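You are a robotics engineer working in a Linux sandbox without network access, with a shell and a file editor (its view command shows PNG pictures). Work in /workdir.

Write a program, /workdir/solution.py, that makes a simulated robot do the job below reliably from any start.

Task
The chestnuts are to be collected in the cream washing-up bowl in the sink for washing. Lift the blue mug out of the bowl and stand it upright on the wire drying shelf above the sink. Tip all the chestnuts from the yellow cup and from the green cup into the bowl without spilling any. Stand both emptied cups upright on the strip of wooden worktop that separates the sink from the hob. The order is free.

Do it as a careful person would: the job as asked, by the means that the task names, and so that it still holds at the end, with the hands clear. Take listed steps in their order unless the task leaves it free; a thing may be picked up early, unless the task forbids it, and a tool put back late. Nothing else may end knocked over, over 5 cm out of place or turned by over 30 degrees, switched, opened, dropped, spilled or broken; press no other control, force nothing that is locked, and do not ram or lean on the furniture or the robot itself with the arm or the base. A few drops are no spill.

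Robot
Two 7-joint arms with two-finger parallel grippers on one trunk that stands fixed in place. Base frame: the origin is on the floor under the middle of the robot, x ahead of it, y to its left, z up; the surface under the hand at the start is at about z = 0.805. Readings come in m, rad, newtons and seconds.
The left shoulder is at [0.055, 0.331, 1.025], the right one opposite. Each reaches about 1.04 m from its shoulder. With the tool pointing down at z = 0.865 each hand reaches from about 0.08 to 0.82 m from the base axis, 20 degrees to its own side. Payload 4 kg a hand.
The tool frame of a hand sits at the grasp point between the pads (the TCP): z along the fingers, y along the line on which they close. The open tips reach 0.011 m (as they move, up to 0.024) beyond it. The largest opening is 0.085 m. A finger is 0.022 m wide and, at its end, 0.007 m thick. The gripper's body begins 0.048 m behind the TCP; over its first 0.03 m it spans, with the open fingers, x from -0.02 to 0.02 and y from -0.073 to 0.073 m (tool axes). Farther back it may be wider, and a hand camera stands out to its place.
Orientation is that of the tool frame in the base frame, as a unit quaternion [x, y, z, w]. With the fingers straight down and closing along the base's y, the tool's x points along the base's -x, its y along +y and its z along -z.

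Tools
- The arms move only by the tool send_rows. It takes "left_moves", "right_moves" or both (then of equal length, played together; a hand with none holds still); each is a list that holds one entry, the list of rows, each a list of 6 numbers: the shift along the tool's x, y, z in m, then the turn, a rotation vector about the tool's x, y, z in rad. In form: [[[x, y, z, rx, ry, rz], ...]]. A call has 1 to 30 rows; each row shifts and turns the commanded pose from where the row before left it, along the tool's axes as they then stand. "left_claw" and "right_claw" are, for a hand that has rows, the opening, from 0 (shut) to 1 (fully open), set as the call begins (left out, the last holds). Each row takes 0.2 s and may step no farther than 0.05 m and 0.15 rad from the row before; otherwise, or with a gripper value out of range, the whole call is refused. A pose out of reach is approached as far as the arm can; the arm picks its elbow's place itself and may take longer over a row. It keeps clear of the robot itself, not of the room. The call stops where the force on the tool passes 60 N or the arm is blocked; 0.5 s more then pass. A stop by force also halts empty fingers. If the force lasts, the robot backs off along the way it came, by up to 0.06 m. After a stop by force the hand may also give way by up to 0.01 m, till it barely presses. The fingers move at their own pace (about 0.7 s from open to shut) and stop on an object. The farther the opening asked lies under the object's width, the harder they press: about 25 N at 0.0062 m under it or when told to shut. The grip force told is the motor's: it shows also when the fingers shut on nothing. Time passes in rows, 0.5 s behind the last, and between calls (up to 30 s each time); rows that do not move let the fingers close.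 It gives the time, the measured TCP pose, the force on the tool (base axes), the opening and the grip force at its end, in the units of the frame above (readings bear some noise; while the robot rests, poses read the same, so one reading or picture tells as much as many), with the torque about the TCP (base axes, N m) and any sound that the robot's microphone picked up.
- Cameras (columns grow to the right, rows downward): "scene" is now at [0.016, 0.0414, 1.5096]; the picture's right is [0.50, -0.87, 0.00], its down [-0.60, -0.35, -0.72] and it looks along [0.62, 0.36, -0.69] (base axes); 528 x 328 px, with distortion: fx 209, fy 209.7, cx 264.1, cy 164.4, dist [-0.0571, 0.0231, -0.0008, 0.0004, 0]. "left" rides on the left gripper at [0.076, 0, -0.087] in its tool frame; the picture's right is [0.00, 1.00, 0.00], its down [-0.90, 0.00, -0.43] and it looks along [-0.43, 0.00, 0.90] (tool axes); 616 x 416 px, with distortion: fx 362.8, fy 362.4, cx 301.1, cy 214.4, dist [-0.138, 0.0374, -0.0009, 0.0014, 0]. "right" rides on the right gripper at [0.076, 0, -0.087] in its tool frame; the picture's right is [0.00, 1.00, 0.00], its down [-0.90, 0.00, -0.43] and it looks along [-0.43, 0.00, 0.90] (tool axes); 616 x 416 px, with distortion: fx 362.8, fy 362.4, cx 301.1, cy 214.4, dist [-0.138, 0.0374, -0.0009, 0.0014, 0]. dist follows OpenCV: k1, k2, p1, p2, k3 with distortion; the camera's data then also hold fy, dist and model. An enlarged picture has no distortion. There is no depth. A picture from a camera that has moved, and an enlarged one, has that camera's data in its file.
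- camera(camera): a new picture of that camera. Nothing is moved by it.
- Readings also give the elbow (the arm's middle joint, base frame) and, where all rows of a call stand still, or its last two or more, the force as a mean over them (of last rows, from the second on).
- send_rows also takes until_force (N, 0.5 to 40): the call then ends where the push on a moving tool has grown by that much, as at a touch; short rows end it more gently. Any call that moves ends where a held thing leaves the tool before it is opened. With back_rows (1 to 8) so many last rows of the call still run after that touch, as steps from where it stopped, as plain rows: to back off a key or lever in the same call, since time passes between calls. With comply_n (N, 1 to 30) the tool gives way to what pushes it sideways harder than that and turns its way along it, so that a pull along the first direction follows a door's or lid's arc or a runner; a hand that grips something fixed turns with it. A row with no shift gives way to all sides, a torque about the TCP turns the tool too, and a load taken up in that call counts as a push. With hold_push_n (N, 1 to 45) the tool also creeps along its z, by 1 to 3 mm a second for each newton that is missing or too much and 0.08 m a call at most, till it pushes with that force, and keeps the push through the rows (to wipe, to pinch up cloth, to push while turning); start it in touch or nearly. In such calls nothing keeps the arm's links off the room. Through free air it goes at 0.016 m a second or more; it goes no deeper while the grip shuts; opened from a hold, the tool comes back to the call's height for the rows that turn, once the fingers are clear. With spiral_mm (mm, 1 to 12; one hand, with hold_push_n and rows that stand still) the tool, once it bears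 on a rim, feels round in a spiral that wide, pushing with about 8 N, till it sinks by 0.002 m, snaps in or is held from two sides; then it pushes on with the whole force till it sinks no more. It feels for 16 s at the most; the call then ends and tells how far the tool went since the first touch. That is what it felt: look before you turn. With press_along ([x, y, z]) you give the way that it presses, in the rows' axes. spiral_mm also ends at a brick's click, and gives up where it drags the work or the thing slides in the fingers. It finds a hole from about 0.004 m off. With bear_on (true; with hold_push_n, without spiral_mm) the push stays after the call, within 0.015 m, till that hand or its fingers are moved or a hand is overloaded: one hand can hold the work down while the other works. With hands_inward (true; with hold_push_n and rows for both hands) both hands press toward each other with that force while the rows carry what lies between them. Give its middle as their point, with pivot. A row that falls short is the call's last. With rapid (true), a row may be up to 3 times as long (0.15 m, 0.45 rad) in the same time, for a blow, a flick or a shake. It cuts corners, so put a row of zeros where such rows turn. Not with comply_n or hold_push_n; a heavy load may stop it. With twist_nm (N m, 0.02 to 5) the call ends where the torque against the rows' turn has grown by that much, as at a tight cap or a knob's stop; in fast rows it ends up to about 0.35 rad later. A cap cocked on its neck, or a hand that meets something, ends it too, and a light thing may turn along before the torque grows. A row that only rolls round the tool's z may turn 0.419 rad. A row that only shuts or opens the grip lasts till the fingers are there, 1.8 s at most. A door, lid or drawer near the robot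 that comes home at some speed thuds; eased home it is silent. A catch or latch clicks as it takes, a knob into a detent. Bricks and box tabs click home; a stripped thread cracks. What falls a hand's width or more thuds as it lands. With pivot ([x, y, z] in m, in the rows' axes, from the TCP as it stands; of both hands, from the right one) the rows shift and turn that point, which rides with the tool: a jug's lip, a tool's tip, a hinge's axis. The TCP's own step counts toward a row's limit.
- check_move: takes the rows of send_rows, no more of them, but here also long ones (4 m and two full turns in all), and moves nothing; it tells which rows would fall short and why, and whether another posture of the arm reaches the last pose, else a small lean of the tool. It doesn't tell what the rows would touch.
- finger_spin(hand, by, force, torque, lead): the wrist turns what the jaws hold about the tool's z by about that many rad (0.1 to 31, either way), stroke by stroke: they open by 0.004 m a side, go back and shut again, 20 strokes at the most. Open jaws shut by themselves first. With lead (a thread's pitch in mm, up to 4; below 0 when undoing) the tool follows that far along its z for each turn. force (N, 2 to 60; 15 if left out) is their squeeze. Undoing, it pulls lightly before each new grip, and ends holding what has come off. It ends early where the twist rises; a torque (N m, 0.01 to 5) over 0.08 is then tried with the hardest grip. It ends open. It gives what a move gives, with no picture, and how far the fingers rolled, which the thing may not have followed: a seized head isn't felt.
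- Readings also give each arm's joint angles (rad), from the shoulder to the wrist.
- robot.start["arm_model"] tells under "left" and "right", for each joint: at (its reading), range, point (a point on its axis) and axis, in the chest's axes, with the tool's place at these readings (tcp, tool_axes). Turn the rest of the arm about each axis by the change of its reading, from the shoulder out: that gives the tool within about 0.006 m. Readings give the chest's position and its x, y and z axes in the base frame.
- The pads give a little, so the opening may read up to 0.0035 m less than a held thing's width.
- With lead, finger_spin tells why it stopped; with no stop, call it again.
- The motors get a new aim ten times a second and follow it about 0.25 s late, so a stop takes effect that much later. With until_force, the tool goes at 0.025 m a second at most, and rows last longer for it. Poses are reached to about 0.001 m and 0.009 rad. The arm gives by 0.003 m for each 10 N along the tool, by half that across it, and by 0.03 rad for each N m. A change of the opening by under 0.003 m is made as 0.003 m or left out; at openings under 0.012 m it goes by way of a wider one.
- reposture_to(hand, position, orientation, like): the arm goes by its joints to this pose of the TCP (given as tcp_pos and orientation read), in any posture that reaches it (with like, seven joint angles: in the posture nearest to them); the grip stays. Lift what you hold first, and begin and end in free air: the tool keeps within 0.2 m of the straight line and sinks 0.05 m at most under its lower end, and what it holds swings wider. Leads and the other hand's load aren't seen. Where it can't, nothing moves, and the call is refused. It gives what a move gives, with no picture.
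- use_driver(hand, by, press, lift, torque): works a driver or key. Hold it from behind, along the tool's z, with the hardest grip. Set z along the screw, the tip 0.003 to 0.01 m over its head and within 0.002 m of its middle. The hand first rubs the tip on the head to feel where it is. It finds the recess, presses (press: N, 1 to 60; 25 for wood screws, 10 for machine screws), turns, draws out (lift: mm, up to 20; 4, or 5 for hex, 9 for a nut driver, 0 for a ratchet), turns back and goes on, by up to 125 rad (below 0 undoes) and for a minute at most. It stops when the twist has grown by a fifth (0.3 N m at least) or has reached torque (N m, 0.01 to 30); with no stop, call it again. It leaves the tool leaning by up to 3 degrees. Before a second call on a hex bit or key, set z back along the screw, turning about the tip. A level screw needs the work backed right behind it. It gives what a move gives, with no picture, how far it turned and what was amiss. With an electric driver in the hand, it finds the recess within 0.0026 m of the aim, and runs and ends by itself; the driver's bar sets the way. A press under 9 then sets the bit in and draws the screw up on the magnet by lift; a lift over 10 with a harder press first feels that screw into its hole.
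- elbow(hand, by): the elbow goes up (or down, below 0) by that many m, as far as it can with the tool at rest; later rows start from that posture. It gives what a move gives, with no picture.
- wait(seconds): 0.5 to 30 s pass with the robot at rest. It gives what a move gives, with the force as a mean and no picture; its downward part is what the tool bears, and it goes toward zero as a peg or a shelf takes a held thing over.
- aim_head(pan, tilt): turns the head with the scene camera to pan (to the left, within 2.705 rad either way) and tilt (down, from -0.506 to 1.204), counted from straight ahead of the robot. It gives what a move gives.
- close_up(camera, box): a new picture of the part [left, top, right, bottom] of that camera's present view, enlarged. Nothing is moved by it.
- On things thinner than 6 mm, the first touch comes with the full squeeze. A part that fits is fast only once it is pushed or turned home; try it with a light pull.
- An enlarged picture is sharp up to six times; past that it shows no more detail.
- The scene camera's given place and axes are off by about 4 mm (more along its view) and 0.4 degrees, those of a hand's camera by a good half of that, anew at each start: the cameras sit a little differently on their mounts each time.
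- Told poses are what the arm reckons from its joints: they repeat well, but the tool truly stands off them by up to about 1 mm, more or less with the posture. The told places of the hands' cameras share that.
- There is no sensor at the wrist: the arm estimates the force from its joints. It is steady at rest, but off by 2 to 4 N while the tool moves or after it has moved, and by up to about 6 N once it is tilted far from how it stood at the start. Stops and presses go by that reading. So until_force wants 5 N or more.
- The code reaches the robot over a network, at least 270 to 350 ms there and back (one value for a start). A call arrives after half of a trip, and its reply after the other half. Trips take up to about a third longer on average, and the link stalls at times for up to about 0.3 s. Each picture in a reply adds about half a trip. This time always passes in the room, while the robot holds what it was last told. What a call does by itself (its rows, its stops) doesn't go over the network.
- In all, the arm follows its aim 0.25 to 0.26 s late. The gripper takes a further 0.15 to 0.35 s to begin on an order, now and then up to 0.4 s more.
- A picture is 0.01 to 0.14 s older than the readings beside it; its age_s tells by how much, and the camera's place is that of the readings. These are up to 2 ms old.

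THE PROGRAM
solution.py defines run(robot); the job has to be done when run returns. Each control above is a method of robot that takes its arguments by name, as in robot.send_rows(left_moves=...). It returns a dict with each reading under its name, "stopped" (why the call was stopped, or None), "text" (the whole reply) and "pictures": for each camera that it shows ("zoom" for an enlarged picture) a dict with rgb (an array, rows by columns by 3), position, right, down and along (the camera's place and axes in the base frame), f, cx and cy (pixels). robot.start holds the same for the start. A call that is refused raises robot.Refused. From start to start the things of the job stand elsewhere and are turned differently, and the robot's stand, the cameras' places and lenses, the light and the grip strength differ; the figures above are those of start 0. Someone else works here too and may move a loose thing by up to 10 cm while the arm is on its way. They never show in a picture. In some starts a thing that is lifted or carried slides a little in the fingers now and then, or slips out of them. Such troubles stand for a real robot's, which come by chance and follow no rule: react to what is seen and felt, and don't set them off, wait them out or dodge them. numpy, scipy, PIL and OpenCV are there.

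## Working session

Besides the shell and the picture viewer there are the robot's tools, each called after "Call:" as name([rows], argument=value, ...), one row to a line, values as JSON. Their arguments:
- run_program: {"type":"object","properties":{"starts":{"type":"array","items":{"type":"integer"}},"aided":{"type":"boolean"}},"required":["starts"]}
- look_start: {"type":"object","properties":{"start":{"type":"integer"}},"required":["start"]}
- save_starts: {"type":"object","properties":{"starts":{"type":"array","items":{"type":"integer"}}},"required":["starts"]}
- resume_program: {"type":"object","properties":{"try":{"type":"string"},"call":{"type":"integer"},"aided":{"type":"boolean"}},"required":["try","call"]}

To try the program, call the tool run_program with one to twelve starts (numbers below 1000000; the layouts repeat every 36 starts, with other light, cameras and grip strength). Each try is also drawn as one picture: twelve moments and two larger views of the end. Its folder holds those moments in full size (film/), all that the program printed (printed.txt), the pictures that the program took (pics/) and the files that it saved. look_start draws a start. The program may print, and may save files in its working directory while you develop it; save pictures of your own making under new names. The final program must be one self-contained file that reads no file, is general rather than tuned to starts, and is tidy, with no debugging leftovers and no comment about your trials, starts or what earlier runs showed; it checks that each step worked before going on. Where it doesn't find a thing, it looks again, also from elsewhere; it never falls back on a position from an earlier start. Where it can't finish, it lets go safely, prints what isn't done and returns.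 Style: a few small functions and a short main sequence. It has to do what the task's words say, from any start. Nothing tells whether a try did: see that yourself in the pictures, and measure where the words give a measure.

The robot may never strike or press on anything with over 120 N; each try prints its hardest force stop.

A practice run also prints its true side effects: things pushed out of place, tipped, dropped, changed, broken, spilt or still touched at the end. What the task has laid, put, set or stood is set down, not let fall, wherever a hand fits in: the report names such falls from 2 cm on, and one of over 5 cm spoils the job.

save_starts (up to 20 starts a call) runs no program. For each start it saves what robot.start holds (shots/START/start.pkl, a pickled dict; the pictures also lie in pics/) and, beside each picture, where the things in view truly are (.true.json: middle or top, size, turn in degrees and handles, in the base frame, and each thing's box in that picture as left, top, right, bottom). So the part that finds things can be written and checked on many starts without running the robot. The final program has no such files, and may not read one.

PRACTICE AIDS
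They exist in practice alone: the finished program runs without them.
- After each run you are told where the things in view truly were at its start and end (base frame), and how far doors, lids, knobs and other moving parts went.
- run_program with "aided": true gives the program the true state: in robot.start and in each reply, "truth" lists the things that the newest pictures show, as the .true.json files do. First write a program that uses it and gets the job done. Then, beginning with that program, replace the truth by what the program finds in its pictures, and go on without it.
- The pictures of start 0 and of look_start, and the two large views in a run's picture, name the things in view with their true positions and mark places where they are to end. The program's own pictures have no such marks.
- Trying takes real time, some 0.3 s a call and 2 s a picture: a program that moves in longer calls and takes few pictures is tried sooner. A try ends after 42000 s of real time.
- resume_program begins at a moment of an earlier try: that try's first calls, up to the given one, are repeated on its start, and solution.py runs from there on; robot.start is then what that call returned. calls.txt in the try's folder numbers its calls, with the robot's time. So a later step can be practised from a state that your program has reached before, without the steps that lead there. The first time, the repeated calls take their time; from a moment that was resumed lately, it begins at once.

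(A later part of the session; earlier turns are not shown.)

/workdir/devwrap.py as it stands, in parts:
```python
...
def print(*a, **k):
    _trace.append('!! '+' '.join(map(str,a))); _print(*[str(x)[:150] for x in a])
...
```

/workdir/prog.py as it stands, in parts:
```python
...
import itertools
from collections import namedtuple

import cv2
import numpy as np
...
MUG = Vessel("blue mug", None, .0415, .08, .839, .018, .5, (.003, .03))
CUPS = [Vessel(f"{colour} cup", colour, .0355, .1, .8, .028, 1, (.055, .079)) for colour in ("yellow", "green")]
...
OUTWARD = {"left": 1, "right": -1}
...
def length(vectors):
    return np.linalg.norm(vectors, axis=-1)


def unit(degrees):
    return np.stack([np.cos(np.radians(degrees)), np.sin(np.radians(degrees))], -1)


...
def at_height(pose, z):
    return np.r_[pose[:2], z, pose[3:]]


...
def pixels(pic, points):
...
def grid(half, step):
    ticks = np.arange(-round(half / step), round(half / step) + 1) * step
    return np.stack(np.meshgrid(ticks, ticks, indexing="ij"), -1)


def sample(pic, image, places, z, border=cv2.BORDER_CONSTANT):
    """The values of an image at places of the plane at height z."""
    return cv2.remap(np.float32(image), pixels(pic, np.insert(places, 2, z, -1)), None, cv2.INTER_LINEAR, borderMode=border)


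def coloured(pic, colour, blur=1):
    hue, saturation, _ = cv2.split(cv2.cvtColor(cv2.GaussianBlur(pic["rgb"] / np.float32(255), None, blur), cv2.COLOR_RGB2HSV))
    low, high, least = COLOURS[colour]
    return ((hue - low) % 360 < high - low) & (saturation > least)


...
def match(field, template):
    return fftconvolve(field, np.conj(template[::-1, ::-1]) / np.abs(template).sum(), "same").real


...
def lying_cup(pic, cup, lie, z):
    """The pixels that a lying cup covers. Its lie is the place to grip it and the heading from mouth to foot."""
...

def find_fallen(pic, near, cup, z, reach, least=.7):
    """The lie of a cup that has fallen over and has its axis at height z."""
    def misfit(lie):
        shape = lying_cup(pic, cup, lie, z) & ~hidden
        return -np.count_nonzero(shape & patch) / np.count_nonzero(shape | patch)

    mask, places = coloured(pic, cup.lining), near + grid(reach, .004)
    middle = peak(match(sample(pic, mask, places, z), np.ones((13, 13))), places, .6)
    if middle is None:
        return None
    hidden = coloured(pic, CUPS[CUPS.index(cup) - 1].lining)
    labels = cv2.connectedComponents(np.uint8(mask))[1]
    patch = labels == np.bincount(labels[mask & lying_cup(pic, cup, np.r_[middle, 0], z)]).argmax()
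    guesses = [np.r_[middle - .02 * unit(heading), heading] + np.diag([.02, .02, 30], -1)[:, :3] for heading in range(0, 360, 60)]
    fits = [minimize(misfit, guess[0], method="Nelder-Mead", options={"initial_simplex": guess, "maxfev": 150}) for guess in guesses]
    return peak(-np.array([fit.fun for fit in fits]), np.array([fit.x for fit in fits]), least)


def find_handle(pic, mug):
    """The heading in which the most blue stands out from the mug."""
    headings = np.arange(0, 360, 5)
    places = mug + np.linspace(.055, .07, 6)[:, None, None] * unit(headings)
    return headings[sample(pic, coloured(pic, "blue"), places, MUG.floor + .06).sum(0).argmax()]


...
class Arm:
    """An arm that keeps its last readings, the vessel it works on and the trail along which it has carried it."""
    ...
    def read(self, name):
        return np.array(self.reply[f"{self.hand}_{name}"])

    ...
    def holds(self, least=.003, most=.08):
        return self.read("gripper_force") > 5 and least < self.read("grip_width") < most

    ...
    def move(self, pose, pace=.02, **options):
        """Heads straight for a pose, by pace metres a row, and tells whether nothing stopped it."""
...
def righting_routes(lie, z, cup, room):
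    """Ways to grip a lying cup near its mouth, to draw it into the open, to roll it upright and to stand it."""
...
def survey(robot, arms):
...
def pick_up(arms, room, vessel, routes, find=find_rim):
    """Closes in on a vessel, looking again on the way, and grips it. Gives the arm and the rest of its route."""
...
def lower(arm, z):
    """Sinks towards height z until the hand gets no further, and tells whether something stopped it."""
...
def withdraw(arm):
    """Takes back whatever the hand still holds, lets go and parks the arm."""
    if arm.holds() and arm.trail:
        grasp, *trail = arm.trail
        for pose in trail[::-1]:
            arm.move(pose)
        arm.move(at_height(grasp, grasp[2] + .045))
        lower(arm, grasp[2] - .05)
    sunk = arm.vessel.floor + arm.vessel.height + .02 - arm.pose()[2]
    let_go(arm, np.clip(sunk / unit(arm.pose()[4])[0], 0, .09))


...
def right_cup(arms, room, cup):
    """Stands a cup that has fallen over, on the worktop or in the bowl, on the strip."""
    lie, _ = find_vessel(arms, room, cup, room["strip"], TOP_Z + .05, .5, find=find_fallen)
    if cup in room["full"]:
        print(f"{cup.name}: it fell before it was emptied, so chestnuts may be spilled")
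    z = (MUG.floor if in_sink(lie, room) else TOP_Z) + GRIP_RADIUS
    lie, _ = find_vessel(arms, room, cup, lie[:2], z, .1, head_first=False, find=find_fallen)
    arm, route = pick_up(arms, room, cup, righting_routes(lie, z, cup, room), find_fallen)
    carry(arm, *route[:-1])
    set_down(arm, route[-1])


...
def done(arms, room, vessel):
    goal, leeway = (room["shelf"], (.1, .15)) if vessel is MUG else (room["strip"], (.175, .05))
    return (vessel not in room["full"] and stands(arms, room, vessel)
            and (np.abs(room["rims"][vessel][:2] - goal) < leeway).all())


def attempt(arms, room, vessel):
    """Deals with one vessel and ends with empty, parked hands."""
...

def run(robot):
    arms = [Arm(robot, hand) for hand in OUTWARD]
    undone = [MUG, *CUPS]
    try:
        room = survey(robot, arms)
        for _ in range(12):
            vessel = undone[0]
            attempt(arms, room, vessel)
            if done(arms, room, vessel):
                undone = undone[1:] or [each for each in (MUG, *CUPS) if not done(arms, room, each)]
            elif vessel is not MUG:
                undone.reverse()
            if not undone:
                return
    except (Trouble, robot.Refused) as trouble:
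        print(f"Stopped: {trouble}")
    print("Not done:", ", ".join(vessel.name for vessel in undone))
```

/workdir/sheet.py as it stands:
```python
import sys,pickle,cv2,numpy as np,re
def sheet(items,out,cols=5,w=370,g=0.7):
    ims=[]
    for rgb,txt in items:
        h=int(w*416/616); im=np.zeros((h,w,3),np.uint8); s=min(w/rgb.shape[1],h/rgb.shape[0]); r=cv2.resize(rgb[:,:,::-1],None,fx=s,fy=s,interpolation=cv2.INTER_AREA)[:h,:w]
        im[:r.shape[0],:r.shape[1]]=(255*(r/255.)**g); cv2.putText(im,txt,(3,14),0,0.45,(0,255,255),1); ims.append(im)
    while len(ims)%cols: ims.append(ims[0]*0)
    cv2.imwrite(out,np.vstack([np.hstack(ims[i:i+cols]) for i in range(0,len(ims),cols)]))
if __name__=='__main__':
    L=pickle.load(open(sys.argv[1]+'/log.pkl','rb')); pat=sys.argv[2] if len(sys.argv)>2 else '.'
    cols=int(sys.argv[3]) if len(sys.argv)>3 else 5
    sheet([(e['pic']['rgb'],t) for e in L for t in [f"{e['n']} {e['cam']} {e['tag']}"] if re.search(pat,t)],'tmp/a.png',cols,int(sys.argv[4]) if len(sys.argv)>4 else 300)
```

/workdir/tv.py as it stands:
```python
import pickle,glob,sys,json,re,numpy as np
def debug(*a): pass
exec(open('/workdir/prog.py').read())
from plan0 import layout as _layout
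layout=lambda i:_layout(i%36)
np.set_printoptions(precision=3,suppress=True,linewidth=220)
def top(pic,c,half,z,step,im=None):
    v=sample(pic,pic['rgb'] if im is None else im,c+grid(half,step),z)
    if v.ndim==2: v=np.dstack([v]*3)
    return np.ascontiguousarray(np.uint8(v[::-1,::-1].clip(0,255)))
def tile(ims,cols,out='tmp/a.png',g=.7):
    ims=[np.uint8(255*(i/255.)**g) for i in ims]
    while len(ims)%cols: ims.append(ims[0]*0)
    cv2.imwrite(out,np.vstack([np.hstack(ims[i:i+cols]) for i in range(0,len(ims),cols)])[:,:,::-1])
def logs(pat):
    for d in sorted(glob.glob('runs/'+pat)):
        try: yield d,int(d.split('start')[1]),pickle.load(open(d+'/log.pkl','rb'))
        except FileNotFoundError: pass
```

View /workdir/tmp/a.png

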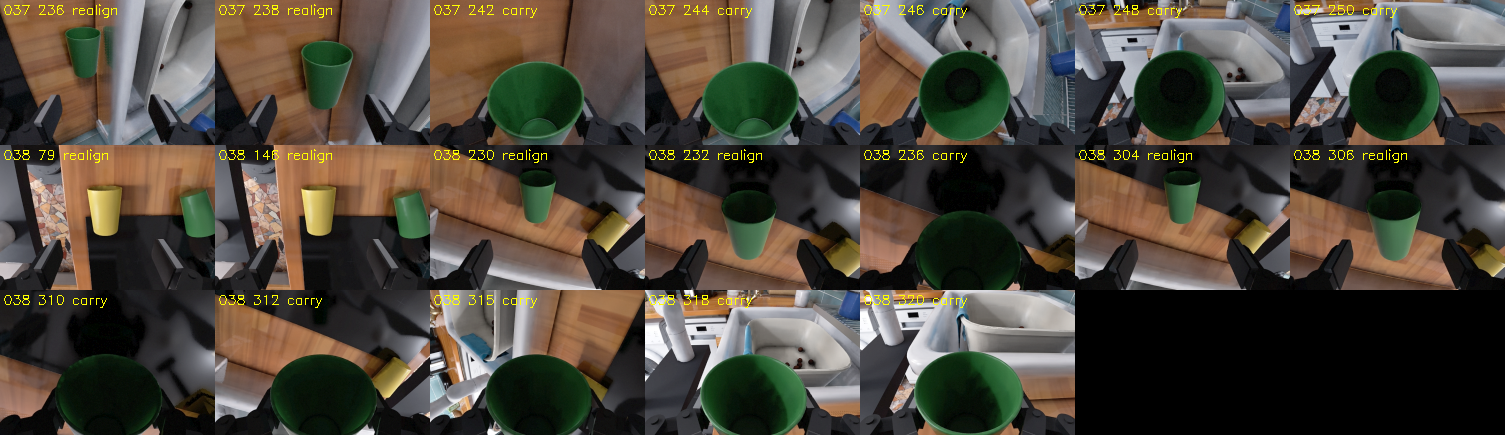

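```bash
cd /workdir && python - <<'E'
s=open('prog.py').read()
a=s.index('def find_fallen'); b=s.index('def find_handle')
new='''def find_fallen(pic, near, cup, z, reach, least=.7):
    """The lie of a fallen cup whose axis is at height z. The other cup and dark reflections count neither way."""
    def misfit(lie):
        shape = lying_cup(pic, cup, lie, z)
        return -np.count_nonzero(shape & patch & counts) / max(1, np.count_nonzero((shape | patch) & counts))

    mask, places = coloured(pic, cup.lining), near + grid(reach, .004)
    middle = peak(match(sample(pic, mask, places, z), np.ones((13, 13))), places, .6)
    if middle is None:
        return None
    labels, brightness = cv2.connectedComponents(np.uint8(mask))[1], pic["rgb"].max(2)
    patch = labels == np.bincount(labels[mask & lying_cup(pic, cup, np.r_[middle, 0], z)], minlength=1).argmax()
    dark = patch & (brightness < .4 * np.percentile(brightness[patch], 80))
    counts = ~dark & ~coloured(pic, CUPS[CUPS.index(cup) - 1].lining)
    guesses = [np.r_[middle, heading] + np.diag([.02, .02, 30], -1)[:, :3] for heading in range(0, 360, 45)]
    fits = [minimize(misfit, guess[0], method="Nelder-Mead", options={"initial_simplex": guess}) for guess in guesses]
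    return peak(-np.array([fit.fun for fit in fits]), np.array([fit.x for fit in fits]), least)


'''
s=s[:a]+new+s[b:]
open('prog.py','w').write(s)
E
cat > t20.py <<'E'
exec(open('/workdir/tv.py').read())
import time
_peak=peak; info=[]
def peak(s,p,l):
    if s.ndim==1:
        b=s.argmax(); o=[s[i] for i in range(len(s)) if unit(p[i,2])@unit(p[b,2])<0]; info.append(f'{p[b,0]:.3f},{p[b,1]:.3f},{p[b,2]%360:.0f} {s[b]:.2f}/{max(o or [0]):.2f}')
    return _peak(s,p,l)
ims=[]
for d,c,near,lo,hi in (('038_start77',0,(.428,-.221),70,80),('038_start77',1,(.65,-.25),222,233),('038_start77',1,(.66,-.29),296,307),('037_start86',1,(.65,-.066),228,239),('032_start73',1,(.69,-.13),65,74)):
    for e in pickle.load(open(f'runs/{d}/log.pkl','rb')):
        if lo<=e['n']<=hi and e['cam'] in OUTWARD:
            pic=e['pic']; t0=time.time(); lie=find_fallen(pic,np.array(near),CUPS[c],.8325,.1,.5); print(d,e['n'],info[-1],round(time.time()-t0,1))
            im=pic['rgb'].copy(); im=np.uint8(255*(im/255)**.7); cs,_=cv2.findContours(np.uint8(lying_cup(pic,CUPS[c],lie,.8325)),cv2.RETR_LIST,cv2.CHAIN_APPROX_NONE); cv2.drawContours(im,cs,-1,(255,0,0),1)
            p=pixels(pic,np.r_[near,.83]); h=int(pic['f']*.1/length(pic['position']-np.r_[near,.83])); ims.append(cv2.warpAffine(im,np.float32([[90/h,0,90-p[0]*90/h],[0,90/h,90-p[1]*90/h]]),(180,180)))
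tile(ims,7,g=1)
E
python t20.py
```

```text
038_start77 75 0.424,-0.206,270 0.88/0.79 0.5
038_start77 79 0.423,-0.213,272 0.88/0.87 0.5
038_start77 226 0.656,-0.256,112 0.88/0.80 0.5
038_start77 230 0.650,-0.256,110 0.99/0.89 0.5
038_start77 232 0.648,-0.254,111 0.92/0.75 0.5
038_start77 300 0.665,-0.287,111 0.83/0.75 0.5
038_start77 304 0.659,-0.285,110 0.99/0.91 0.5
038_start77 306 0.657,-0.279,111 0.95/0.79 0.5
037_start86 232 0.647,-0.066,1 0.96/0.87 0.5
037_start86 236 0.645,-0.067,0 0.96/0.85 0.6
037_start86 238 0.646,-0.064,360 0.93/0.82 0.5
032_start73 67 0.702,-0.124,198 0.99/0.87 0.6
032_start73 71 0.701,-0.123,198 0.98/0.90 0.5
032_start73 73 0.700,-0.123,199 0.88/0.76 0.5
```

View /workdir/tmp/a.png

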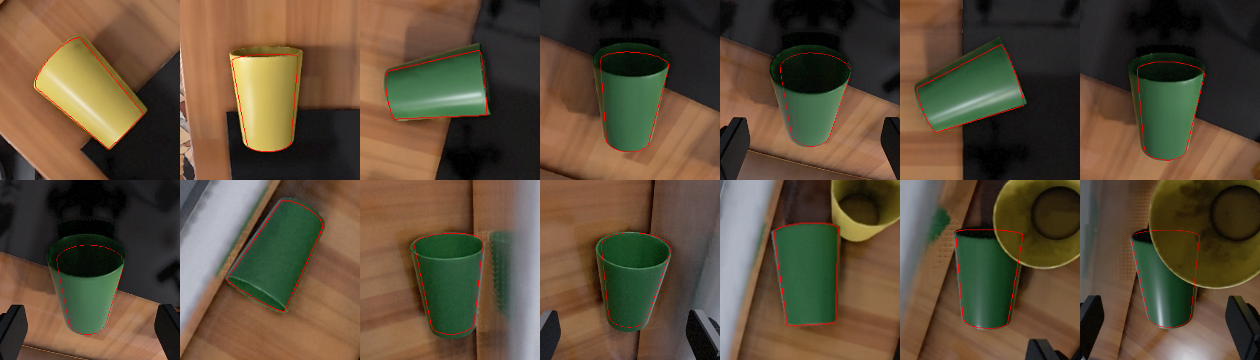

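```bash
cd /workdir && python - <<'E'
s=open('prog.py').read()
s=s.replace("def find_fallen(pic, near, cup, z, reach, least=.7):","def find_fallen(pic, near, cup, z, reach, least=.7, headings=range(0, 360, 45)):")
s=s.replace("[:, :3] for heading in range(0, 360, 45)]","[:, :3] for heading in headings]")
s=s.replace("from collections import namedtuple\n","from collections import namedtuple\nfrom functools import partial\n")
s=s.replace("    arm, route = pick_up(arms, room, cup, righting_routes(lie, z, cup, room), find_fallen)\n",
"    find = partial(find_fallen, headings=lie[2] + np.array([-20, 0, 20]))\n    arm, route = pick_up(arms, room, cup, righting_routes(lie, z, cup, room), find)\n")
s=s.replace('''        arm.move(at_height(grasp, grasp[2] + .045))
        lower(arm, grasp[2] - .05)
''','''        arm.move(at_height(grasp, grasp[2] + .045))
        if arm.holds():
            lower(arm, grasp[2] - .05)
''')
a=s.index('def run(robot)')
s=s[:a]+'''def see_to(arms, room, vessel):
    """Tries until the vessel is seen as it should be, and tells whether it is."""
    for _ in range(3):
        attempt(arms, room, vessel)
        if done(arms, room, vessel):
            return True
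    return False


def run(robot):
    arms = [Arm(robot, hand) for hand in OUTWARD]
    undone = [MUG, *CUPS]
    try:
        room = survey(robot, arms)
        for _ in range(3):
            for vessel in undone:
                if not see_to(arms, room, vessel) and vessel is MUG:
                    break
            undone = [vessel for vessel in (MUG, *CUPS) if not done(arms, room, vessel)]
            if not undone:
                return
    except (Trouble, robot.Refused) as trouble:
        print(f"Stopped: {trouble}")
    print("Not done:", ", ".join(vessel.name for vessel in undone))
'''
open('prog.py','w').write(s)
E
cat prog.py devwrap.py > solution.py; cp prog.py old/prog_039.py; cat stats.py | head -40
```

```text
exec(open('/workdir/tv.py').read())
np.set_printoptions(precision=0,suppress=True,linewidth=220)
ims=[]
for d,i,L in logs(sys.argv[1]):
    B,c=layout(i); T=open(d+'/trace.txt').read()
    pk=lambda n:[(np.array(list(map(float,m[0].split()))),float(m[1]),float(m[2])) for m in re.findall(n+r' peak \[(.*?)\] (\S+) (\S+)',T)]
    sh=pk('find_shelf')[-1]; st=pk('find_strip')[0]; rims=pk('find_rim')
    sc=[[float(x) for x in re.findall(r'score (\S+) min (\S+)',l)[0]] for l in T.splitlines() if ' score ' in l]
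    plans=[];prev=False
    for l in T.splitlines():
        m=re.search(r'(left|right) \d+ score (\S+) min (\S+)',l)
        if m:
            v=(float(m[2]),m[1][0],float(m[3]))
            if prev: plans[-1]=max(plans[-1],v)
            else: plans.append(v)
        prev=bool(m)
    print(i,'shelf',(sh[0]-B-(.23,-.035))*1e3,sh[1],'strip',(st[0]-B-(-.02,-.31))*1e3,st[1],'bowl',[p[1] for p in pk('find_bowl')],'rim min',min(p[1] for p in rims if p[2]>.5),min(p[1] for p in rims if p[2]<.5),'brown',re.findall(r'brown (\S+)',T),'plan',' '.join(f'{p[1]}{p[2]:.1f}' for p in plans),'ref',T.count('refused'),'!!',T.count('!!'))
    h=[e for e in L if e['cam']=='zoom'][-1]; ims.append(top(h['pic'],B+(0,-.12),.3,.86,.002)[30:270])
tile(ims,6)
```

Call:
run_program(starts=[20736,31537,42338,53139,63940,74741,85542,96343,107144,117945])

```text
start 20736: the program ran to its end; ended at 296 s after 148 calls; force stops 0; side effects: none; picture: runs/039_start20736/film.png
truly, at the start (base frame, m): enamel mug middle [0.47, 0.475, 0.879], turned -90.0 degrees; drying shelf top [0.7, 0.455, 1.038], turned -90.0 degrees; plastic cup middle [0.286, 0.221, 0.85], turned -2.0 degrees; washing up bowl middle [0.47, 0.49, 0.903], turned -90.0 degrees; worktop next to the sink top [0.45, 0.18, 0.8], turned -90.0 degrees; plastic cup middle [0.415, 0.157, 0.85], turned -3.0 degrees; dish cloth middle [0.323, 0.476, 0.931], its own corners [[0.318, 0.574, 0.883], [0.315, 0.385, 0.874], [0.332, 0.379, 0.909], [0.327, 0.565, 0.9]], 15% lying open; sink rail drying shelf middle [0.685, 0.455, 1.036], turned to -0.0 degrees (shut 0.0, open 88.0); pan rail first hook middle [0.809, 0.082, 1.279], slid to 0.0 (shut -0.04, open 0.04)
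truly, at the end (base frame, m): enamel mug middle [0.674, 0.387, 1.078], turned -53.0 degrees; drying shelf top [0.7, 0.455, 1.038], turned -90.0 degrees; plastic cup middle [0.59, 0.177, 0.85], turned -17.0 degrees; washing up bowl middle [0.47, 0.49, 0.903], turned -90.0 degrees; worktop next to the sink top [0.45, 0.18, 0.8], turned -90.0 degrees; plastic cup middle [0.352, 0.177, 0.85], turned -19.0 degrees; nook window handle middle [0.487, -0.808, 1.439], turned to 0.0 degrees (shut 0.0, open 90.0); shutter crank middle [0.617, -0.811, 1.554], turned to -0.0 degrees (shut 0.0, open 2880.0); pan rail fourth hook middle [0.807, -0.535, 1.29], slid to -0.0 (shut -0.04, open 0.04); whisk middle [0.534, -0.63, 0.937], turned -90.0 degrees; wooden spatula middle [0.561, -0.649, 0.961], turned -90.0 degrees; serving spoon middle [0.642, -0.647, 0.967], turned -90.0 degrees; bowl scraper middle [0.588, -0.646, 0.957], turned -90.0 degrees; nylon spatula middle [0.615, -0.653, 0.973], turned -90.0 degrees; salt grinder head middle [0.475, -0.685, 0.914], turned to -0.0 degrees (shut 0.0, open 360.0); pepper grinder head middle [0.425, -0.728, 0.914], turned to -0.0 degrees (shut 0.0, open 360.0)
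truly, parts that move: sink rail drying shelf turns from 0 (shut) to 88 (open) degrees: -0 at the start, -0 to -0 on the way, -0 at the end; pan rail first hook slides from -40 (shut) to 40 (open) mm: 0 at the start, 0 to 0 on the way, 0 at the end; brass tap spout turns from -15 (shut) to 45 (open) degrees: 3 at the start, 3 to 3 on the way, 3 at the end; sink rail drying rack slides from -30 (shut) to 0 (open) mm: 0 at the start, 0 to 0 on the way, -0 at the end; sink rail caddy slides from -90 (shut) to 40 (open) mm: -0 at the start, -0 to -0 on the way, -0 at the end; sink rail grater hook slides from -10 (shut) to 10 (open) mm: 0 at the start, 0 to 0 on the way, 0 at the end; nook window handle turns from 0 (shut) to 90 (open) degrees: 0 at the start, 0 to 0 on the way, 0 at the end; shutter crank turns from 0 (shut) to 2880 (open) degrees: -0 at the start, -0 to -0 on the way, -0 at the end

start 31537: the program ran to its end; ended at 312 s after 148 calls; force stops 0; side effects: none; picture: runs/039_start31537/film.png
truly, at the start (base frame, m): enamel mug middle [0.62, 0.125, 0.879], turned -90.0 degrees; drying shelf top [0.85, 0.105, 1.038], turned -90.0 degrees; plastic cup middle [0.441, -0.166, 0.85], turned -117.0 degrees; washing up bowl middle [0.62, 0.14, 0.903], turned -90.0 degrees; worktop next to the sink top [0.6, -0.17, 0.8], turned -90.0 degrees; plastic cup middle [0.591, -0.21, 0.85], turned 88.0 degrees; dish cloth middle [0.473, 0.126, 0.931], its own corners [[0.468, 0.224, 0.883], [0.465, 0.035, 0.874], [0.482, 0.029, 0.909], [0.477, 0.215, 0.9]], 15% lying open
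truly, at the end (base frame, m): enamel mug middle [0.833, 0.157, 1.078], turned -36.0 degrees; drying shelf top [0.85, 0.105, 1.038], turned -90.0 degrees; plastic cup middle [0.747, -0.181, 0.85], turned -132.0 degrees; washing up bowl middle [0.62, 0.14, 0.903], turned -90.0 degrees; worktop next to the sink top [0.6, -0.17, 0.8], turned -90.0 degrees; plastic cup middle [0.597, -0.179, 0.85], turned 89.0 degrees
truly, parts that move: brass tap spout turns from -15 (shut) to 45 (open) degrees: 3 at the start, 3 to 3 on the way, 3 at the end; brass tap cold handle turns from 0 (shut) to 120 (open) degrees: 0 at the start, 0 to 0 on the way, 0 at the end; brass tap hot handle turns from 0 (shut) to 120 (open) degrees: 0 at the start, 0 to 0 on the way, 0 at the end; kettle lid turns from 0 (shut) to 82 (open) degrees: -0 at the start, -0 to -0 on the way, -0 at the end; sink rail drying shelf turns from 0 (shut) to 88 (open) degrees: -0 at the start, -0 to -0 on the way, -0 at the end; sink rail drying rack slides from -30 (shut) to 0 (open) mm: 0 at the start, 0 to 0 on the way, -0 at the end; sink rail grater hook slides from -10 (shut) to 10 (open) mm: 0 at the start, 0 to 0 on the way, 0 at the end; sink rail caddy slides from -90 (shut) to 40 (open) mm: -0 at the start, -0 to -0 on the way, -0 at the end

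start 42338: the program ran to its end; ended at 300 s after 148 calls; force stops 0; side effects: none; picture: runs/039_start42338/film.png
truly, at the start (base frame, m): enamel mug middle [0.52, 0.425, 0.879], turned -90.0 degrees; drying shelf top [0.75, 0.405, 1.038], turned -90.0 degrees; plastic cup middle [0.389, 0.17, 0.85], turned -44.0 degrees; washing up bowl middle [0.52, 0.44, 0.903], turned -90.0 degrees; worktop next to the sink top [0.5, 0.13, 0.8], turned -90.0 degrees; plastic cup middle [0.571, 0.152, 0.85], turned -103.0 degrees; dish cloth middle [0.373, 0.426, 0.931], its own corners [[0.368, 0.524, 0.883], [0.365, 0.335, 0.874], [0.382, 0.329, 0.909], [0.377, 0.515, 0.9]], 15% lying open
truly, at the end (base frame, m): enamel mug middle [0.733, 0.346, 1.078], turned -28.0 degrees; drying shelf top [0.75, 0.405, 1.038], turned -90.0 degrees; plastic cup middle [0.371, 0.124, 0.85], turned -26.0 degrees; washing up bowl middle [0.52, 0.44, 0.903], turned -90.0 degrees; worktop next to the sink top [0.5, 0.13, 0.8], turned -90.0 degrees; plastic cup middle [0.55, 0.126, 0.85], turned -101.0 degrees; lid middle [0.428, -0.849, 1.024], turned -105.0 degrees; whisk middle [0.584, -0.68, 0.937], turned -90.0 degrees; shutter crank middle [0.667, -0.861, 1.554], turned to -0.0 degrees (shut 0.0, open 2880.0); pan rail fourth hook middle [0.857, -0.585, 1.29], slid to -0.0 (shut -0.04, open 0.04); wooden spatula middle [0.611, -0.699, 0.961], turned -90.0 degrees; bowl scraper middle [0.638, -0.696, 0.957], turned -90.0 degrees
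truly, parts that move: brass tap spout turns from -15 (shut) to 45 (open) degrees: 3 at the start, 3 to 3 on the way, 3 at the end; sink rail drying shelf turns from 0 (shut) to 88 (open) degrees: -0 at the start, -0 to -0 on the way, -0 at the end; sink rail drying rack slides from -30 (shut) to 0 (open) mm: 0 at the start, 0 to 0 on the way, -0 at the end; sink rail caddy slides from -90 (shut) to 40 (open) mm: -0 at the start, -0 to -0 on the way, -0 at the end; sink rail grater hook slides from -10 (shut) to 10 (open) mm: 0 at the start, 0 to 0 on the way, 0 at the end; pan rail first hook slides from -40 (shut) to 40 (open) mm: 0 at the start, 0 to 0 on the way, 0 at the end; shutter crank turns from 0 (shut) to 2880 (open) degrees: -0 at the start, -0 to -0 on the way, -0 at the end; pan rail fourth hook slides from -40 (shut) to 40 (open) mm: -0 at the start, -0 to -0 on the way, -0 at the end

start 53139: the program ran to its end; ended at 313 s after 148 calls; force stops 0; side effects: none; picture: runs/039_start53139/film.png
truly, at the start (base frame, m): enamel mug middle [0.47, 0.275, 0.879], turned -90.0 degrees; drying shelf top [0.7, 0.255, 1.038], turned -90.0 degrees; plastic cup middle [0.49, -0.01, 0.85], turned -21.0 degrees; washing up bowl middle [0.47, 0.29, 0.903], turned -90.0 degrees; worktop next to the sink top [0.45, -0.02, 0.8], turned -90.0 degrees; plastic cup middle [0.636, 0.028, 0.85], turned -36.0 degrees; dish cloth middle [0.323, 0.276, 0.931], its own corners [[0.318, 0.374, 0.883], [0.315, 0.185, 0.874], [0.332, 0.179, 0.909], [0.327, 0.365, 0.9]], 15% lying open; sink rail drying shelf middle [0.685, 0.255, 1.036], turned to -0.0 degrees (shut 0.0, open 88.0); box grater middle [0.8, 0.033, 1.161], turned -90.0 degrees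; sink rail grater hook middle [0.808, 0.033, 1.287], slid to 0.0 (shut -0.01, open 0.01)
truly, at the end (base frame, m): enamel mug middle [0.687, 0.303, 1.078], turned -13.0 degrees; drying shelf top [0.7, 0.255, 1.038], turned -90.0 degrees; plastic cup middle [0.346, -0.029, 0.85], turned 14.0 degrees; washing up bowl middle [0.47, 0.29, 0.903], turned -90.0 degrees; worktop next to the sink top [0.45, -0.02, 0.8], turned -90.0 degrees; plastic cup middle [0.528, -0.029, 0.85], turned -37.0 degrees; pan rail third hook middle [0.808, -0.521, 1.287], slid to 0.0 (shut -0.04, open 0.04)
truly, parts that move: sink rail drying shelf turns from 0 (shut) to 88 (open) degrees: -0 at the start, -0 to -0 on the way, -0 at the end; sink rail grater hook slides from -10 (shut) to 10 (open) mm: 0 at the start, 0 to 0 on the way, 0 at the end; brass tap spout turns from -15 (shut) to 45 (open) degrees: 3 at the start, 3 to 3 on the way, 3 at the end; brass tap cold handle turns from 0 (shut) to 120 (open) degrees: 0 at the start, 0 to 0 on the way, 0 at the end; brass tap hot handle turns from 0 (shut) to 120 (open) degrees: 0 at the start, 0 to 0 on the way, 0 at the end; sink rail drying rack slides from -30 (shut) to 0 (open) mm: 0 at the start, 0 to 0 on the way, -0 at the end; sink rail caddy slides from -90 (shut) to 40 (open) mm: -0 at the start, -0 to -0 on the way, -0 at the end; pan rail third hook slides from -40 (shut) to 40 (open) mm: 0 at the start, 0 to 0 on the way, 0 at the end

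start 63940: the program ran to its end; ended at 311 s after 149 calls; force stops 0; side effects: none; picture: runs/039_start63940/film.png
truly, at the start (base frame, m): enamel mug middle [0.47, 0.175, 0.879], turned -90.0 degrees; drying shelf top [0.7, 0.155, 1.038], turned -90.0 degrees; plastic cup middle [0.281, -0.171, 0.85], turned 71.0 degrees; washing up bowl middle [0.47, 0.19, 0.903], turned -90.0 degrees; worktop next to the sink top [0.45, -0.12, 0.8], turned -90.0 degrees; plastic cup middle [0.488, -0.105, 0.85], turned 48.0 degrees; dish cloth middle [0.323, 0.176, 0.931], its own corners [[0.318, 0.274, 0.883], [0.315, 0.085, 0.874], [0.332, 0.079, 0.909], [0.327, 0.265, 0.9]], 15% lying open; sink rail drying shelf middle [0.685, 0.155, 1.036], turned to -0.0 degrees (shut 0.0, open 88.0)
truly, at the end (base frame, m): enamel mug middle [0.67, 0.211, 1.078], turned -129.0 degrees; drying shelf top [0.7, 0.155, 1.038], turned -90.0 degrees; plastic cup middle [0.321, -0.123, 0.85], turned 61.0 degrees; washing up bowl middle [0.47, 0.19, 0.903], turned -90.0 degrees; worktop next to the sink top [0.45, -0.12, 0.8], turned -90.0 degrees; plastic cup middle [0.502, -0.107, 0.85], turned 39.0 degrees; pan rail third hook middle [0.808, -0.621, 1.287], slid to 0.0 (shut -0.04, open 0.04)
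truly, parts that move: sink rail drying shelf turns from 0 (shut) to 88 (open) degrees: -0 at the start, -0 to -0 on the way, -0 at the end; brass tap spout turns from -15 (shut) to 45 (open) degrees: 3 at the start, 3 to 3 on the way, 3 at the end; brass tap hot handle turns from 0 (shut) to 120 (open) degrees: 0 at the start, 0 to 0 on the way, 0 at the end; brass tap cold handle turns from 0 (shut) to 120 (open) degrees: 0 at the start, 0 to 0 on the way, 0 at the end; pan rail second hook slides from -40 (shut) to 40 (open) mm: -0 at the start, -0 to -0 on the way, -0 at the end; sink rail drying rack slides from -30 (shut) to 0 (open) mm: 0 at the start, 0 to 0 on the way, -0 at the end; sink rail caddy slides from -90 (shut) to 40 (open) mm: -0 at the start, -0 to -0 on the way, -0 at the end; sink rail grater hook slides from -10 (shut) to 10 (open) mm: 0 at the start, 0 to 0 on the way, 0 at the end

start 74741: the program ran to its end; ended at 301 s after 148 calls; force stops 0; side effects: none; picture: runs/039_start74741/film.png
truly, at the start (base frame, m): enamel mug middle [0.57, 0.125, 0.879], turned -90.0 degrees; drying shelf top [0.8, 0.105, 1.038], turned -90.0 degrees; plastic cup middle [0.395, -0.153, 0.85], turned 116.0 degrees; washing up bowl middle [0.57, 0.14, 0.903], turned -90.0 degrees; worktop next to the sink top [0.55, -0.17, 0.8], turned -90.0 degrees; plastic cup middle [0.565, -0.162, 0.85], turned 121.0 degrees; dish cloth middle [0.423, 0.126, 0.931], its own corners [[0.418, 0.224, 0.883], [0.415, 0.035, 0.874], [0.432, 0.029, 0.909], [0.427, 0.215, 0.9]], 15% lying open
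truly, at the end (base frame, m): enamel mug middle [0.775, 0.157, 1.078], turned -41.0 degrees; drying shelf top [0.8, 0.105, 1.038], turned -90.0 degrees; plastic cup middle [0.417, -0.173, 0.85], turned 101.0 degrees; washing up bowl middle [0.57, 0.14, 0.903], turned -90.0 degrees; worktop next to the sink top [0.55, -0.17, 0.8], turned -90.0 degrees; plastic cup middle [0.597, -0.173, 0.85], turned 107.0 degrees
truly, parts that move: brass tap spout turns from -15 (shut) to 45 (open) degrees: 3 at the start, 3 to 3 on the way, 3 at the end; brass tap hot handle turns from 0 (shut) to 120 (open) degrees: 0 at the start, 0 to 0 on the way, 0 at the end; brass tap cold handle turns from 0 (shut) to 120 (open) degrees: 0 at the start, 0 to 0 on the way, 0 at the end; kettle lid turns from 0 (shut) to 82 (open) degrees: -0 at the start, -0 to -0 on the way, -0 at the end; sink rail drying shelf turns from 0 (shut) to 88 (open) degrees: -0 at the start, -0 to -0 on the way, -0 at the end; sink rail drying rack slides from -30 (shut) to 0 (open) mm: 0 at the start, 0 to 0 on the way, -0 at the end; sink rail grater hook slides from -10 (shut) to 10 (open) mm: 0 at the start, 0 to 0 on the way, 0 at the end; sink rail caddy slides from -90 (shut) to 40 (open) mm: -0 at the start, -0 to -0 on the way, -0 at the end

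start 85542: the program ran to its end; ended at 306 s after 148 calls; force stops 0; side effects: none; picture: runs/039_start85542/film.png
truly, at the start (base frame, m): enamel mug middle [0.62, 0.125, 0.879], turned -90.0 degrees; plastic cup middle [0.58, -0.176, 0.85], turned 21.0 degrees; washing up bowl middle [0.62, 0.14, 0.903], turned -90.0 degrees; plastic cup middle [0.7, -0.186, 0.85], turned -66.0 degrees; dish cloth middle [0.472, 0.126, 0.931], its own corners [[0.468, 0.225, 0.883], [0.465, 0.035, 0.874], [0.482, 0.029, 0.909], [0.477, 0.215, 0.9]], 15% lying open
truly, at the end (base frame, m): enamel mug middle [0.83, 0.16, 1.078], turned -40.0 degrees; drying shelf top [0.85, 0.105, 1.038], turned -90.0 degrees; plastic cup middle [0.534, -0.177, 0.85], turned 36.0 degrees; washing up bowl middle [0.62, 0.14, 0.903], turned -90.0 degrees; plastic cup middle [0.715, -0.175, 0.85], turned -67.0 degrees
truly, parts that move: brass tap spout turns from -15 (shut) to 45 (open) degrees: 3 at the start, 3 to 3 on the way, 3 at the end; brass tap hot handle turns from 0 (shut) to 120 (open) degrees: 0 at the start, 0 to 0 on the way, 0 at the end; brass tap cold handle turns from 0 (shut) to 120 (open) degrees: 0 at the start, 0 to 0 on the way, 0 at the end; kettle lid turns from 0 (shut) to 82 (open) degrees: -0 at the start, -0 to -0 on the way, -0 at the end; sink rail drying shelf turns from 0 (shut) to 88 (open) degrees: -0 at the start, -0 to -0 on the way, -0 at the end; sink rail drying rack slides from -30 (shut) to 0 (open) mm: 0 at the start, 0 to 0 on the way, -0 at the end; sink rail caddy slides from -90 (shut) to 40 (open) mm: -0 at the start, -0 to -0 on the way, -0 at the end; sink rail grater hook slides from -10 (shut) to 10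 (open) mm: 0 at the start, 0 to 0 on the way, 0 at the end

start 96343: the program ran to its end; ended at 299 s after 148 calls; force stops 0; side effects: none; picture: runs/039_start96343/film.png
truly, at the start (base frame, m): enamel mug middle [0.62, 0.175, 0.879], turned -90.0 degrees; drying shelf top [0.85, 0.155, 1.038], turned -90.0 degrees; plastic cup middle [0.401, -0.109, 0.85], turned 174.0 degrees; washing up bowl middle [0.62, 0.19, 0.903], turned -90.0 degrees; worktop next to the sink top [0.6, -0.12, 0.8], turned -90.0 degrees; plastic cup middle [0.744, -0.157, 0.85], turned 43.0 degrees; dish cloth middle [0.473, 0.176, 0.931], its own corners [[0.468, 0.274, 0.883], [0.465, 0.085, 0.874], [0.482, 0.079, 0.909], [0.477, 0.265, 0.9]], 15% lying open
truly, at the end (base frame, m): enamel mug middle [0.836, 0.208, 1.078], turned -34.0 degrees; drying shelf top [0.85, 0.155, 1.038], turned -90.0 degrees; plastic cup middle [0.464, -0.12, 0.85], turned 174.0 degrees; washing up bowl middle [0.62, 0.19, 0.903], turned -90.0 degrees; worktop next to the sink top [0.6, -0.12, 0.8], turned -90.0 degrees; plastic cup middle [0.675, -0.122, 0.85], turned 59.0 degrees
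truly, parts that move: brass tap spout turns from -15 (shut) to 45 (open) degrees: 3 at the start, 3 to 3 on the way, 3 at the end; brass tap hot handle turns from 0 (shut) to 120 (open) degrees: 0 at the start, 0 to 0 on the way, 0 at the end; brass tap cold handle turns from 0 (shut) to 120 (open) degrees: 0 at the start, 0 to 0 on the way, 0 at the end; sink rail drying shelf turns from 0 (shut) to 88 (open) degrees: -0 at the start, -0 to -0 on the way, -0 at the end; sink rail drying rack slides from -30 (shut) to 0 (open) mm: 0 at the start, 0 to 0 on the way, -0 at the end; sink rail grater hook slides from -10 (shut) to 10 (open) mm: 0 at the start, 0 to 0 on the way, 0 at the end; sink rail caddy slides from -90 (shut) to 40 (open) mm: -0 at the start, -0 to -0 on the way, -0 at the end; pan rail first hook slides from -40 (shut) to 40 (open) mm: 0 at the start, 0 to 0 on the way, 0 at the end

start 107144: the program ran to its end; ended at 409 s after 186 calls; force stops 0; side effects: plastic beaker tipped; picture: runs/039_start107144/film.png
truly, at the start (base frame, m): enamel mug middle [0.47, 0.175, 0.879], turned -90.0 degrees; drying shelf top [0.7, 0.155, 1.038], turned -90.0 degrees; plastic cup middle [0.321, -0.111, 0.85], turned 144.0 degrees; washing up bowl middle [0.47, 0.19, 0.903], turned -90.0 degrees; worktop next to the sink top [0.45, -0.12, 0.8], turned -90.0 degrees; plastic cup middle [0.642, -0.104, 0.85], turned -73.0 degrees; dish cloth middle [0.323, 0.176, 0.931], its own corners [[0.318, 0.274, 0.883], [0.315, 0.085, 0.874], [0.332, 0.079, 0.909], [0.327, 0.265, 0.9]], 15% lying open; sink rail drying shelf middle [0.685, 0.155, 1.036], turned to -0.0 degrees (shut 0.0, open 88.0)
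truly, at the end (base frame, m): enamel mug middle [0.69, 0.204, 1.078], turned -11.0 degrees; drying shelf top [0.7, 0.155, 1.038], turned -90.0 degrees; plastic cup middle [0.4, -0.179, 0.832], turned 79.0 degrees; washing up bowl middle [0.47, 0.19, 0.903], turned -90.0 degrees; worktop next to the sink top [0.45, -0.12, 0.8], turned -90.0 degrees; plastic cup middle [0.595, -0.12, 0.85], turned -76.0 degrees; pan rail third hook middle [0.808, -0.621, 1.287], slid to 0.0 (shut -0.04, open 0.04)
truly, parts that move: sink rail drying shelf turns from 0 (shut) to 88 (open) degrees: -0 at the start, -0 to -0 on the way, -0 at the end; brass tap spout turns from -15 (shut) to 45 (open) degrees: 3 at the start, 3 to 3 on the way, 3 at the end; brass tap cold handle turns from 0 (shut) to 120 (open) degrees: 0 at the start, 0 to 0 on the way, 0 at the end; brass tap hot handle turns from 0 (shut) to 120 (open) degrees: 0 at the start, 0 to 0 on the way, 0 at the end; pan rail second hook slides from -40 (shut) to 40 (open) mm: -0 at the start, -0 to -0 on the way, -0 at the end; sink rail drying rack slides from -30 (shut) to 0 (open) mm: 0 at the start, 0 to 0 on the way, -0 at the end; sink rail caddy slides from -90 (shut) to 40 (open) mm: -0 at the start, -0 to -0 on the way, -0 at the end; sink rail grater hook slides from -10 (shut) to 10 (open) mm: 0 at the start, 0 to 0 on the way, 0 at the end
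yellow cup: stopped in row 6 (right hand): the held thing left the tool; the commanded pose is now the measured one

start 117945: the program ran to its end; ended at 299 s after 148 calls; force stops 0; side effects: none; picture: runs/039_start117945/film.png
truly, at the start (base frame, m): enamel mug middle [0.47, 0.475, 0.879], turned -90.0 degrees; drying shelf top [0.7, 0.455, 1.038], turned -90.0 degrees; plastic cup middle [0.272, 0.207, 0.85], turned 63.0 degrees; washing up bowl middle [0.47, 0.49, 0.903], turned -90.0 degrees; worktop next to the sink top [0.45, 0.18, 0.8], turned -90.0 degrees; plastic cup middle [0.437, 0.219, 0.85], turned -142.0 degrees; dish cloth middle [0.323, 0.476, 0.931], its own corners [[0.318, 0.574, 0.883], [0.315, 0.385, 0.874], [0.332, 0.379, 0.909], [0.327, 0.565, 0.9]], 15% lying open; pan rail first hook middle [0.809, 0.082, 1.279], slid to 0.0 (shut -0.04, open 0.04)
truly, at the end (base frame, m): enamel mug middle [0.683, 0.39, 1.078], turned -23.0 degrees; drying shelf top [0.7, 0.455, 1.038], turned -90.0 degrees; plastic cup middle [0.589, 0.179, 0.85], turned 33.0 degrees; washing up bowl middle [0.47, 0.49, 0.903], turned -90.0 degrees; worktop next to the sink top [0.45, 0.18, 0.8], turned -90.0 degrees; plastic cup middle [0.317, 0.182, 0.85], turned -112.0 degrees; nook window handle middle [0.487, -0.808, 1.439], turned to 0.0 degrees (shut 0.0, open 90.0); shutter crank middle [0.617, -0.811, 1.554], turned to -0.0 degrees (shut 0.0, open 2880.0); pan rail fourth hook middle [0.807, -0.535, 1.29], slid to -0.0 (shut -0.04, open 0.04); whisk middle [0.534, -0.63, 0.937], turned -90.0 degrees; wooden spatula middle [0.561, -0.649, 0.961], turned -90.0 degrees; serving spoon middle [0.642, -0.647, 0.967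], turned -90.0 degrees; bowl scraper middle [0.588, -0.646, 0.957], turned -90.0 degrees; nylon spatula middle [0.615, -0.653, 0.973], turned -90.0 degrees; salt grinder head middle [0.475, -0.685, 0.914], turned to -0.0 degrees (shut 0.0, open 360.0); pepper grinder head middle [0.425, -0.728, 0.914], turned to -0.0 degrees (shut 0.0, open 360.0)
truly, parts that move: pan rail first hook slides from -40 (shut) to 40 (open) mm: 0 at the start, 0 to 0 on the way, 0 at the end; brass tap spout turns from -15 (shut) to 45 (open) degrees: 3 at the start, 3 to 3 on the way, 3 at the end; sink rail drying shelf turns from 0 (shut) to 88 (open) degrees: -0 at the start, -0 to -0 on the way, -0 at the end; sink rail drying rack slides from -30 (shut) to 0 (open) mm: 0 at the start, 0 to 0 on the way, -0 at the end; sink rail caddy slides from -90 (shut) to 40 (open) mm: -0 at the start, -0 to -0 on the way, -0 at the end; sink rail grater hook slides from -10 (shut) to 10 (open) mm: 0 at the start, 0 to 0 on the way, 0 at the end; nook window handle turns from 0 (shut) to 90 (open) degrees: 0 at the start, 0 to 0 on the way, 0 at the end; shutter crank turns from 0 (shut) to 2880 (open) degrees: -0 at the start, -0 to -0 on the way, -0 at the end
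```

```bash
cd /workdir && d=runs/039_start107144; grep -B7 -A400 -m1 "^!!" $d/trace.txt | grep "^!!\|peak\|carry r\|score.*0.872" | sed 's/ q\[[^]]*\]//; s/  */ /g' | cut -c1-120 | head -32; python - <<'E'
import pickle,re
from sheet import sheet
L=pickle.load(open('runs/039_start107144/log.pkl','rb'))
it=[(e['pic']['rgb'],f"{e['n']} {e['tag'][-32:]}") for e in L if 'stands' in e['tag'] and e['cam']!='scene' and 85<e['n']<125]
print([t for _,t in it]); sheet(it[:6],'tmp/a.png',3,440)
E
```

```text
 find_bowl peak [0.475 0.187] 0.53 0.47
 find_rim peak [0.674 0.205] 0.82 0.55
 find_rim peak [ 0.645 -0.102] 0.83 0.55
 #78 176.1 carry r [ 0.414 -0.129 1.079] w0.0688 g28.7 F[1.5, 0.9, -1.9] 
 #80 179.0 carry r [ 0.413 -0.128 0.975] w0.0391 g1.5 F[1.5, 0.2, -0.5] stopped in row 6 (right hand): the held thing le
!! yellow cup: stopped in row 6 (right hand): the held thing left the tool; the commanded pose is now the measured one
 find_rim peak [ 0.398 -0.17 ] 0.54 0.55
 find_rim peak [ 0.412 -0.181] 0.27 0.55
 find_rim peak [ 0.406 -0.172] 0.3 0.55
 find_rim peak [ 0.403 -0.17 ] 0.25 0.55
 find_rim peak [ 0.399 -0.17 ] 0.58 0.55
 find_bowl peak [0.475 0.187] 0.75 0.47
 find_rim peak [0.674 0.205] 0.85 0.55
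 find_rim peak [ 0.645 -0.104] 0.79 0.55
 find_rim peak [ 0.399 -0.163] 0.55 0.55
 find_rim peak [ 0.398 -0.17 ] 0.54 0.55
 find_rim peak [ 0.413 -0.17 ] 0.28 0.55
 find_rim peak [ 0.406 -0.171] 0.31 0.55
 find_rim peak [ 0.421 -0.167] 0.26 0.55
 find_rim peak [ 0.399 -0.17 ] 0.57 0.55
 find_rim peak [ 0.645 -0.107] 0.86 0.55
 <genexpr> left 888 score -0.16 min 0.27 [0.645, -0.107, 0.872, 15.0, 45.0, 0.0] [0.471, 0.202, 1.06, 50.0, 90.0, 155.0]
 <genexpr> right 1920 score 1.61 min 1.88 [0.645, -0.107, 0.872, 75.0, 57.0, 0.0] [0.46, 0.207, 1.06, 90.0, 78.0, 155.0]
 find_rim peak [ 0.642 -0.1 ] 0.87 0.55
 find_rim peak [ 0.643 -0.101] 0.91 0.55
 find_rim peak [ 0.643 -0.102] 0.71 0.4
 #132 292.2 carry r [ 0.643 -0.112 0.975] w0.0703 g33.0 F[3.3, 1.3, -3.8] 
 #134 295.9 carry r [ 0.456 -0.129 1.08 ] w0.0703 g33.0 F[2.6, 2.1, -2.8] 
 find_bowl peak [0.475 0.187] 0.77 0.47
 find_rim peak [0.676 0.207] 0.83 0.55
 find_rim peak [ 0.399 -0.163] 0.55 0.55
 #138 303.3 carry r [0.459 0.208 1.08 ] w0.0703 g32.7 F[2.2, -0.2, -2.8] 
['87 one/stands/find_vessel/from_head', '90 ne/stands/find_vessel/from_above', '94 ne/stands/find_vessel/from_above', '98 ne/stands/find_vessel/from_above', '106 mpt/stands/find_vessel/from_head', '109 pt/stands/find_vessel/from_above', '113 pt/stands/find_vessel/from_above', '117 pt/stands/find_vessel/from_above', '123 mpt/stands/find_vessel/from_head']
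```

View /workdir/tmp/a.png

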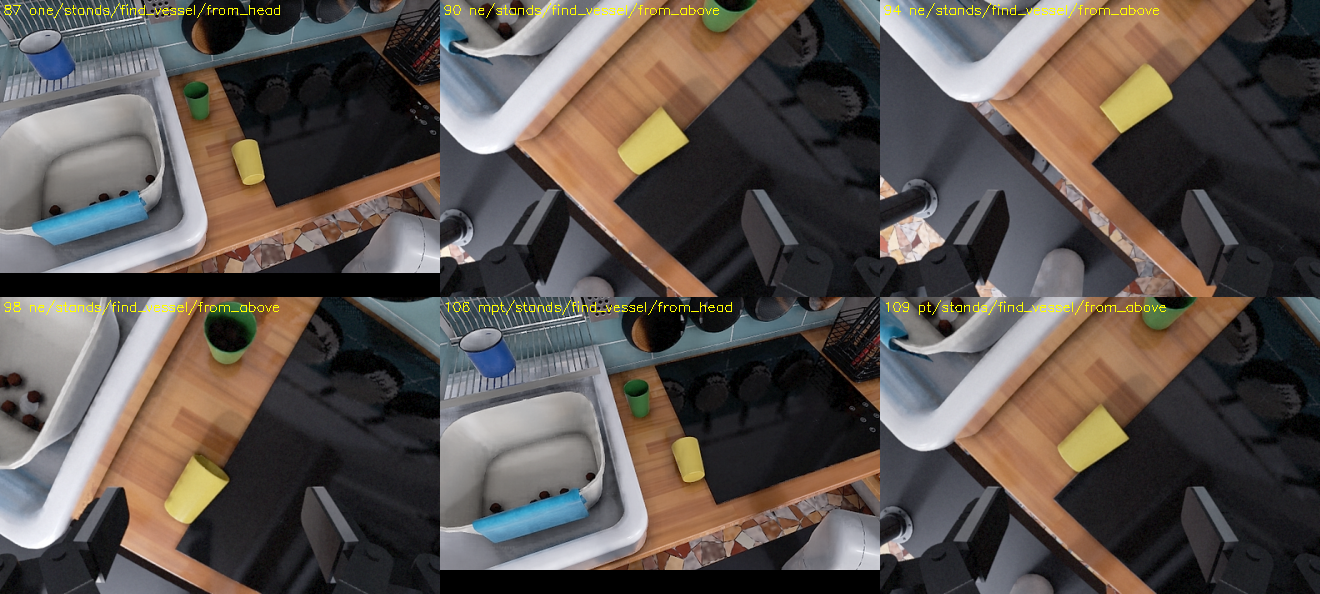

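```bash
cd /workdir && python - <<'E'
import glob,re,numpy as np,collections
S=collections.defaultdict(list)
for d in glob.glob('runs/0[0-3][089]_*/trace.txt'):
    if '107144' in d or '038' in d or '030' in d or any(f'010_start{s}/' in d for s in (73,82,88)): continue
    cam=None
    for l in open(d):
        m=re.match(r'  #\d+ pic (\w+) (\S*)',l)
        if m: cam=m[1].replace('left','hand').replace('right','hand')+('-glance' if 'glance' in m[2] else '')
        m=re.search(r'find_rim peak \[.*\] (\S+) 0.55',l)
        if m: S[cam].append(float(m[1]))
for k,v in S.items(): print(k,len(v),np.percentile(v,[0,1,5,25,50]).round(2))
E
```

```text
hand 315 [0.23 0.25 0.36 0.8  0.88]
zoom 360 [0.46 0.47 0.73 0.83 0.86]
scene-glance 219 [0.   0.   0.28 0.54 0.71]
scene 7 [0.41 0.41 0.41 0.41 0.41]
```

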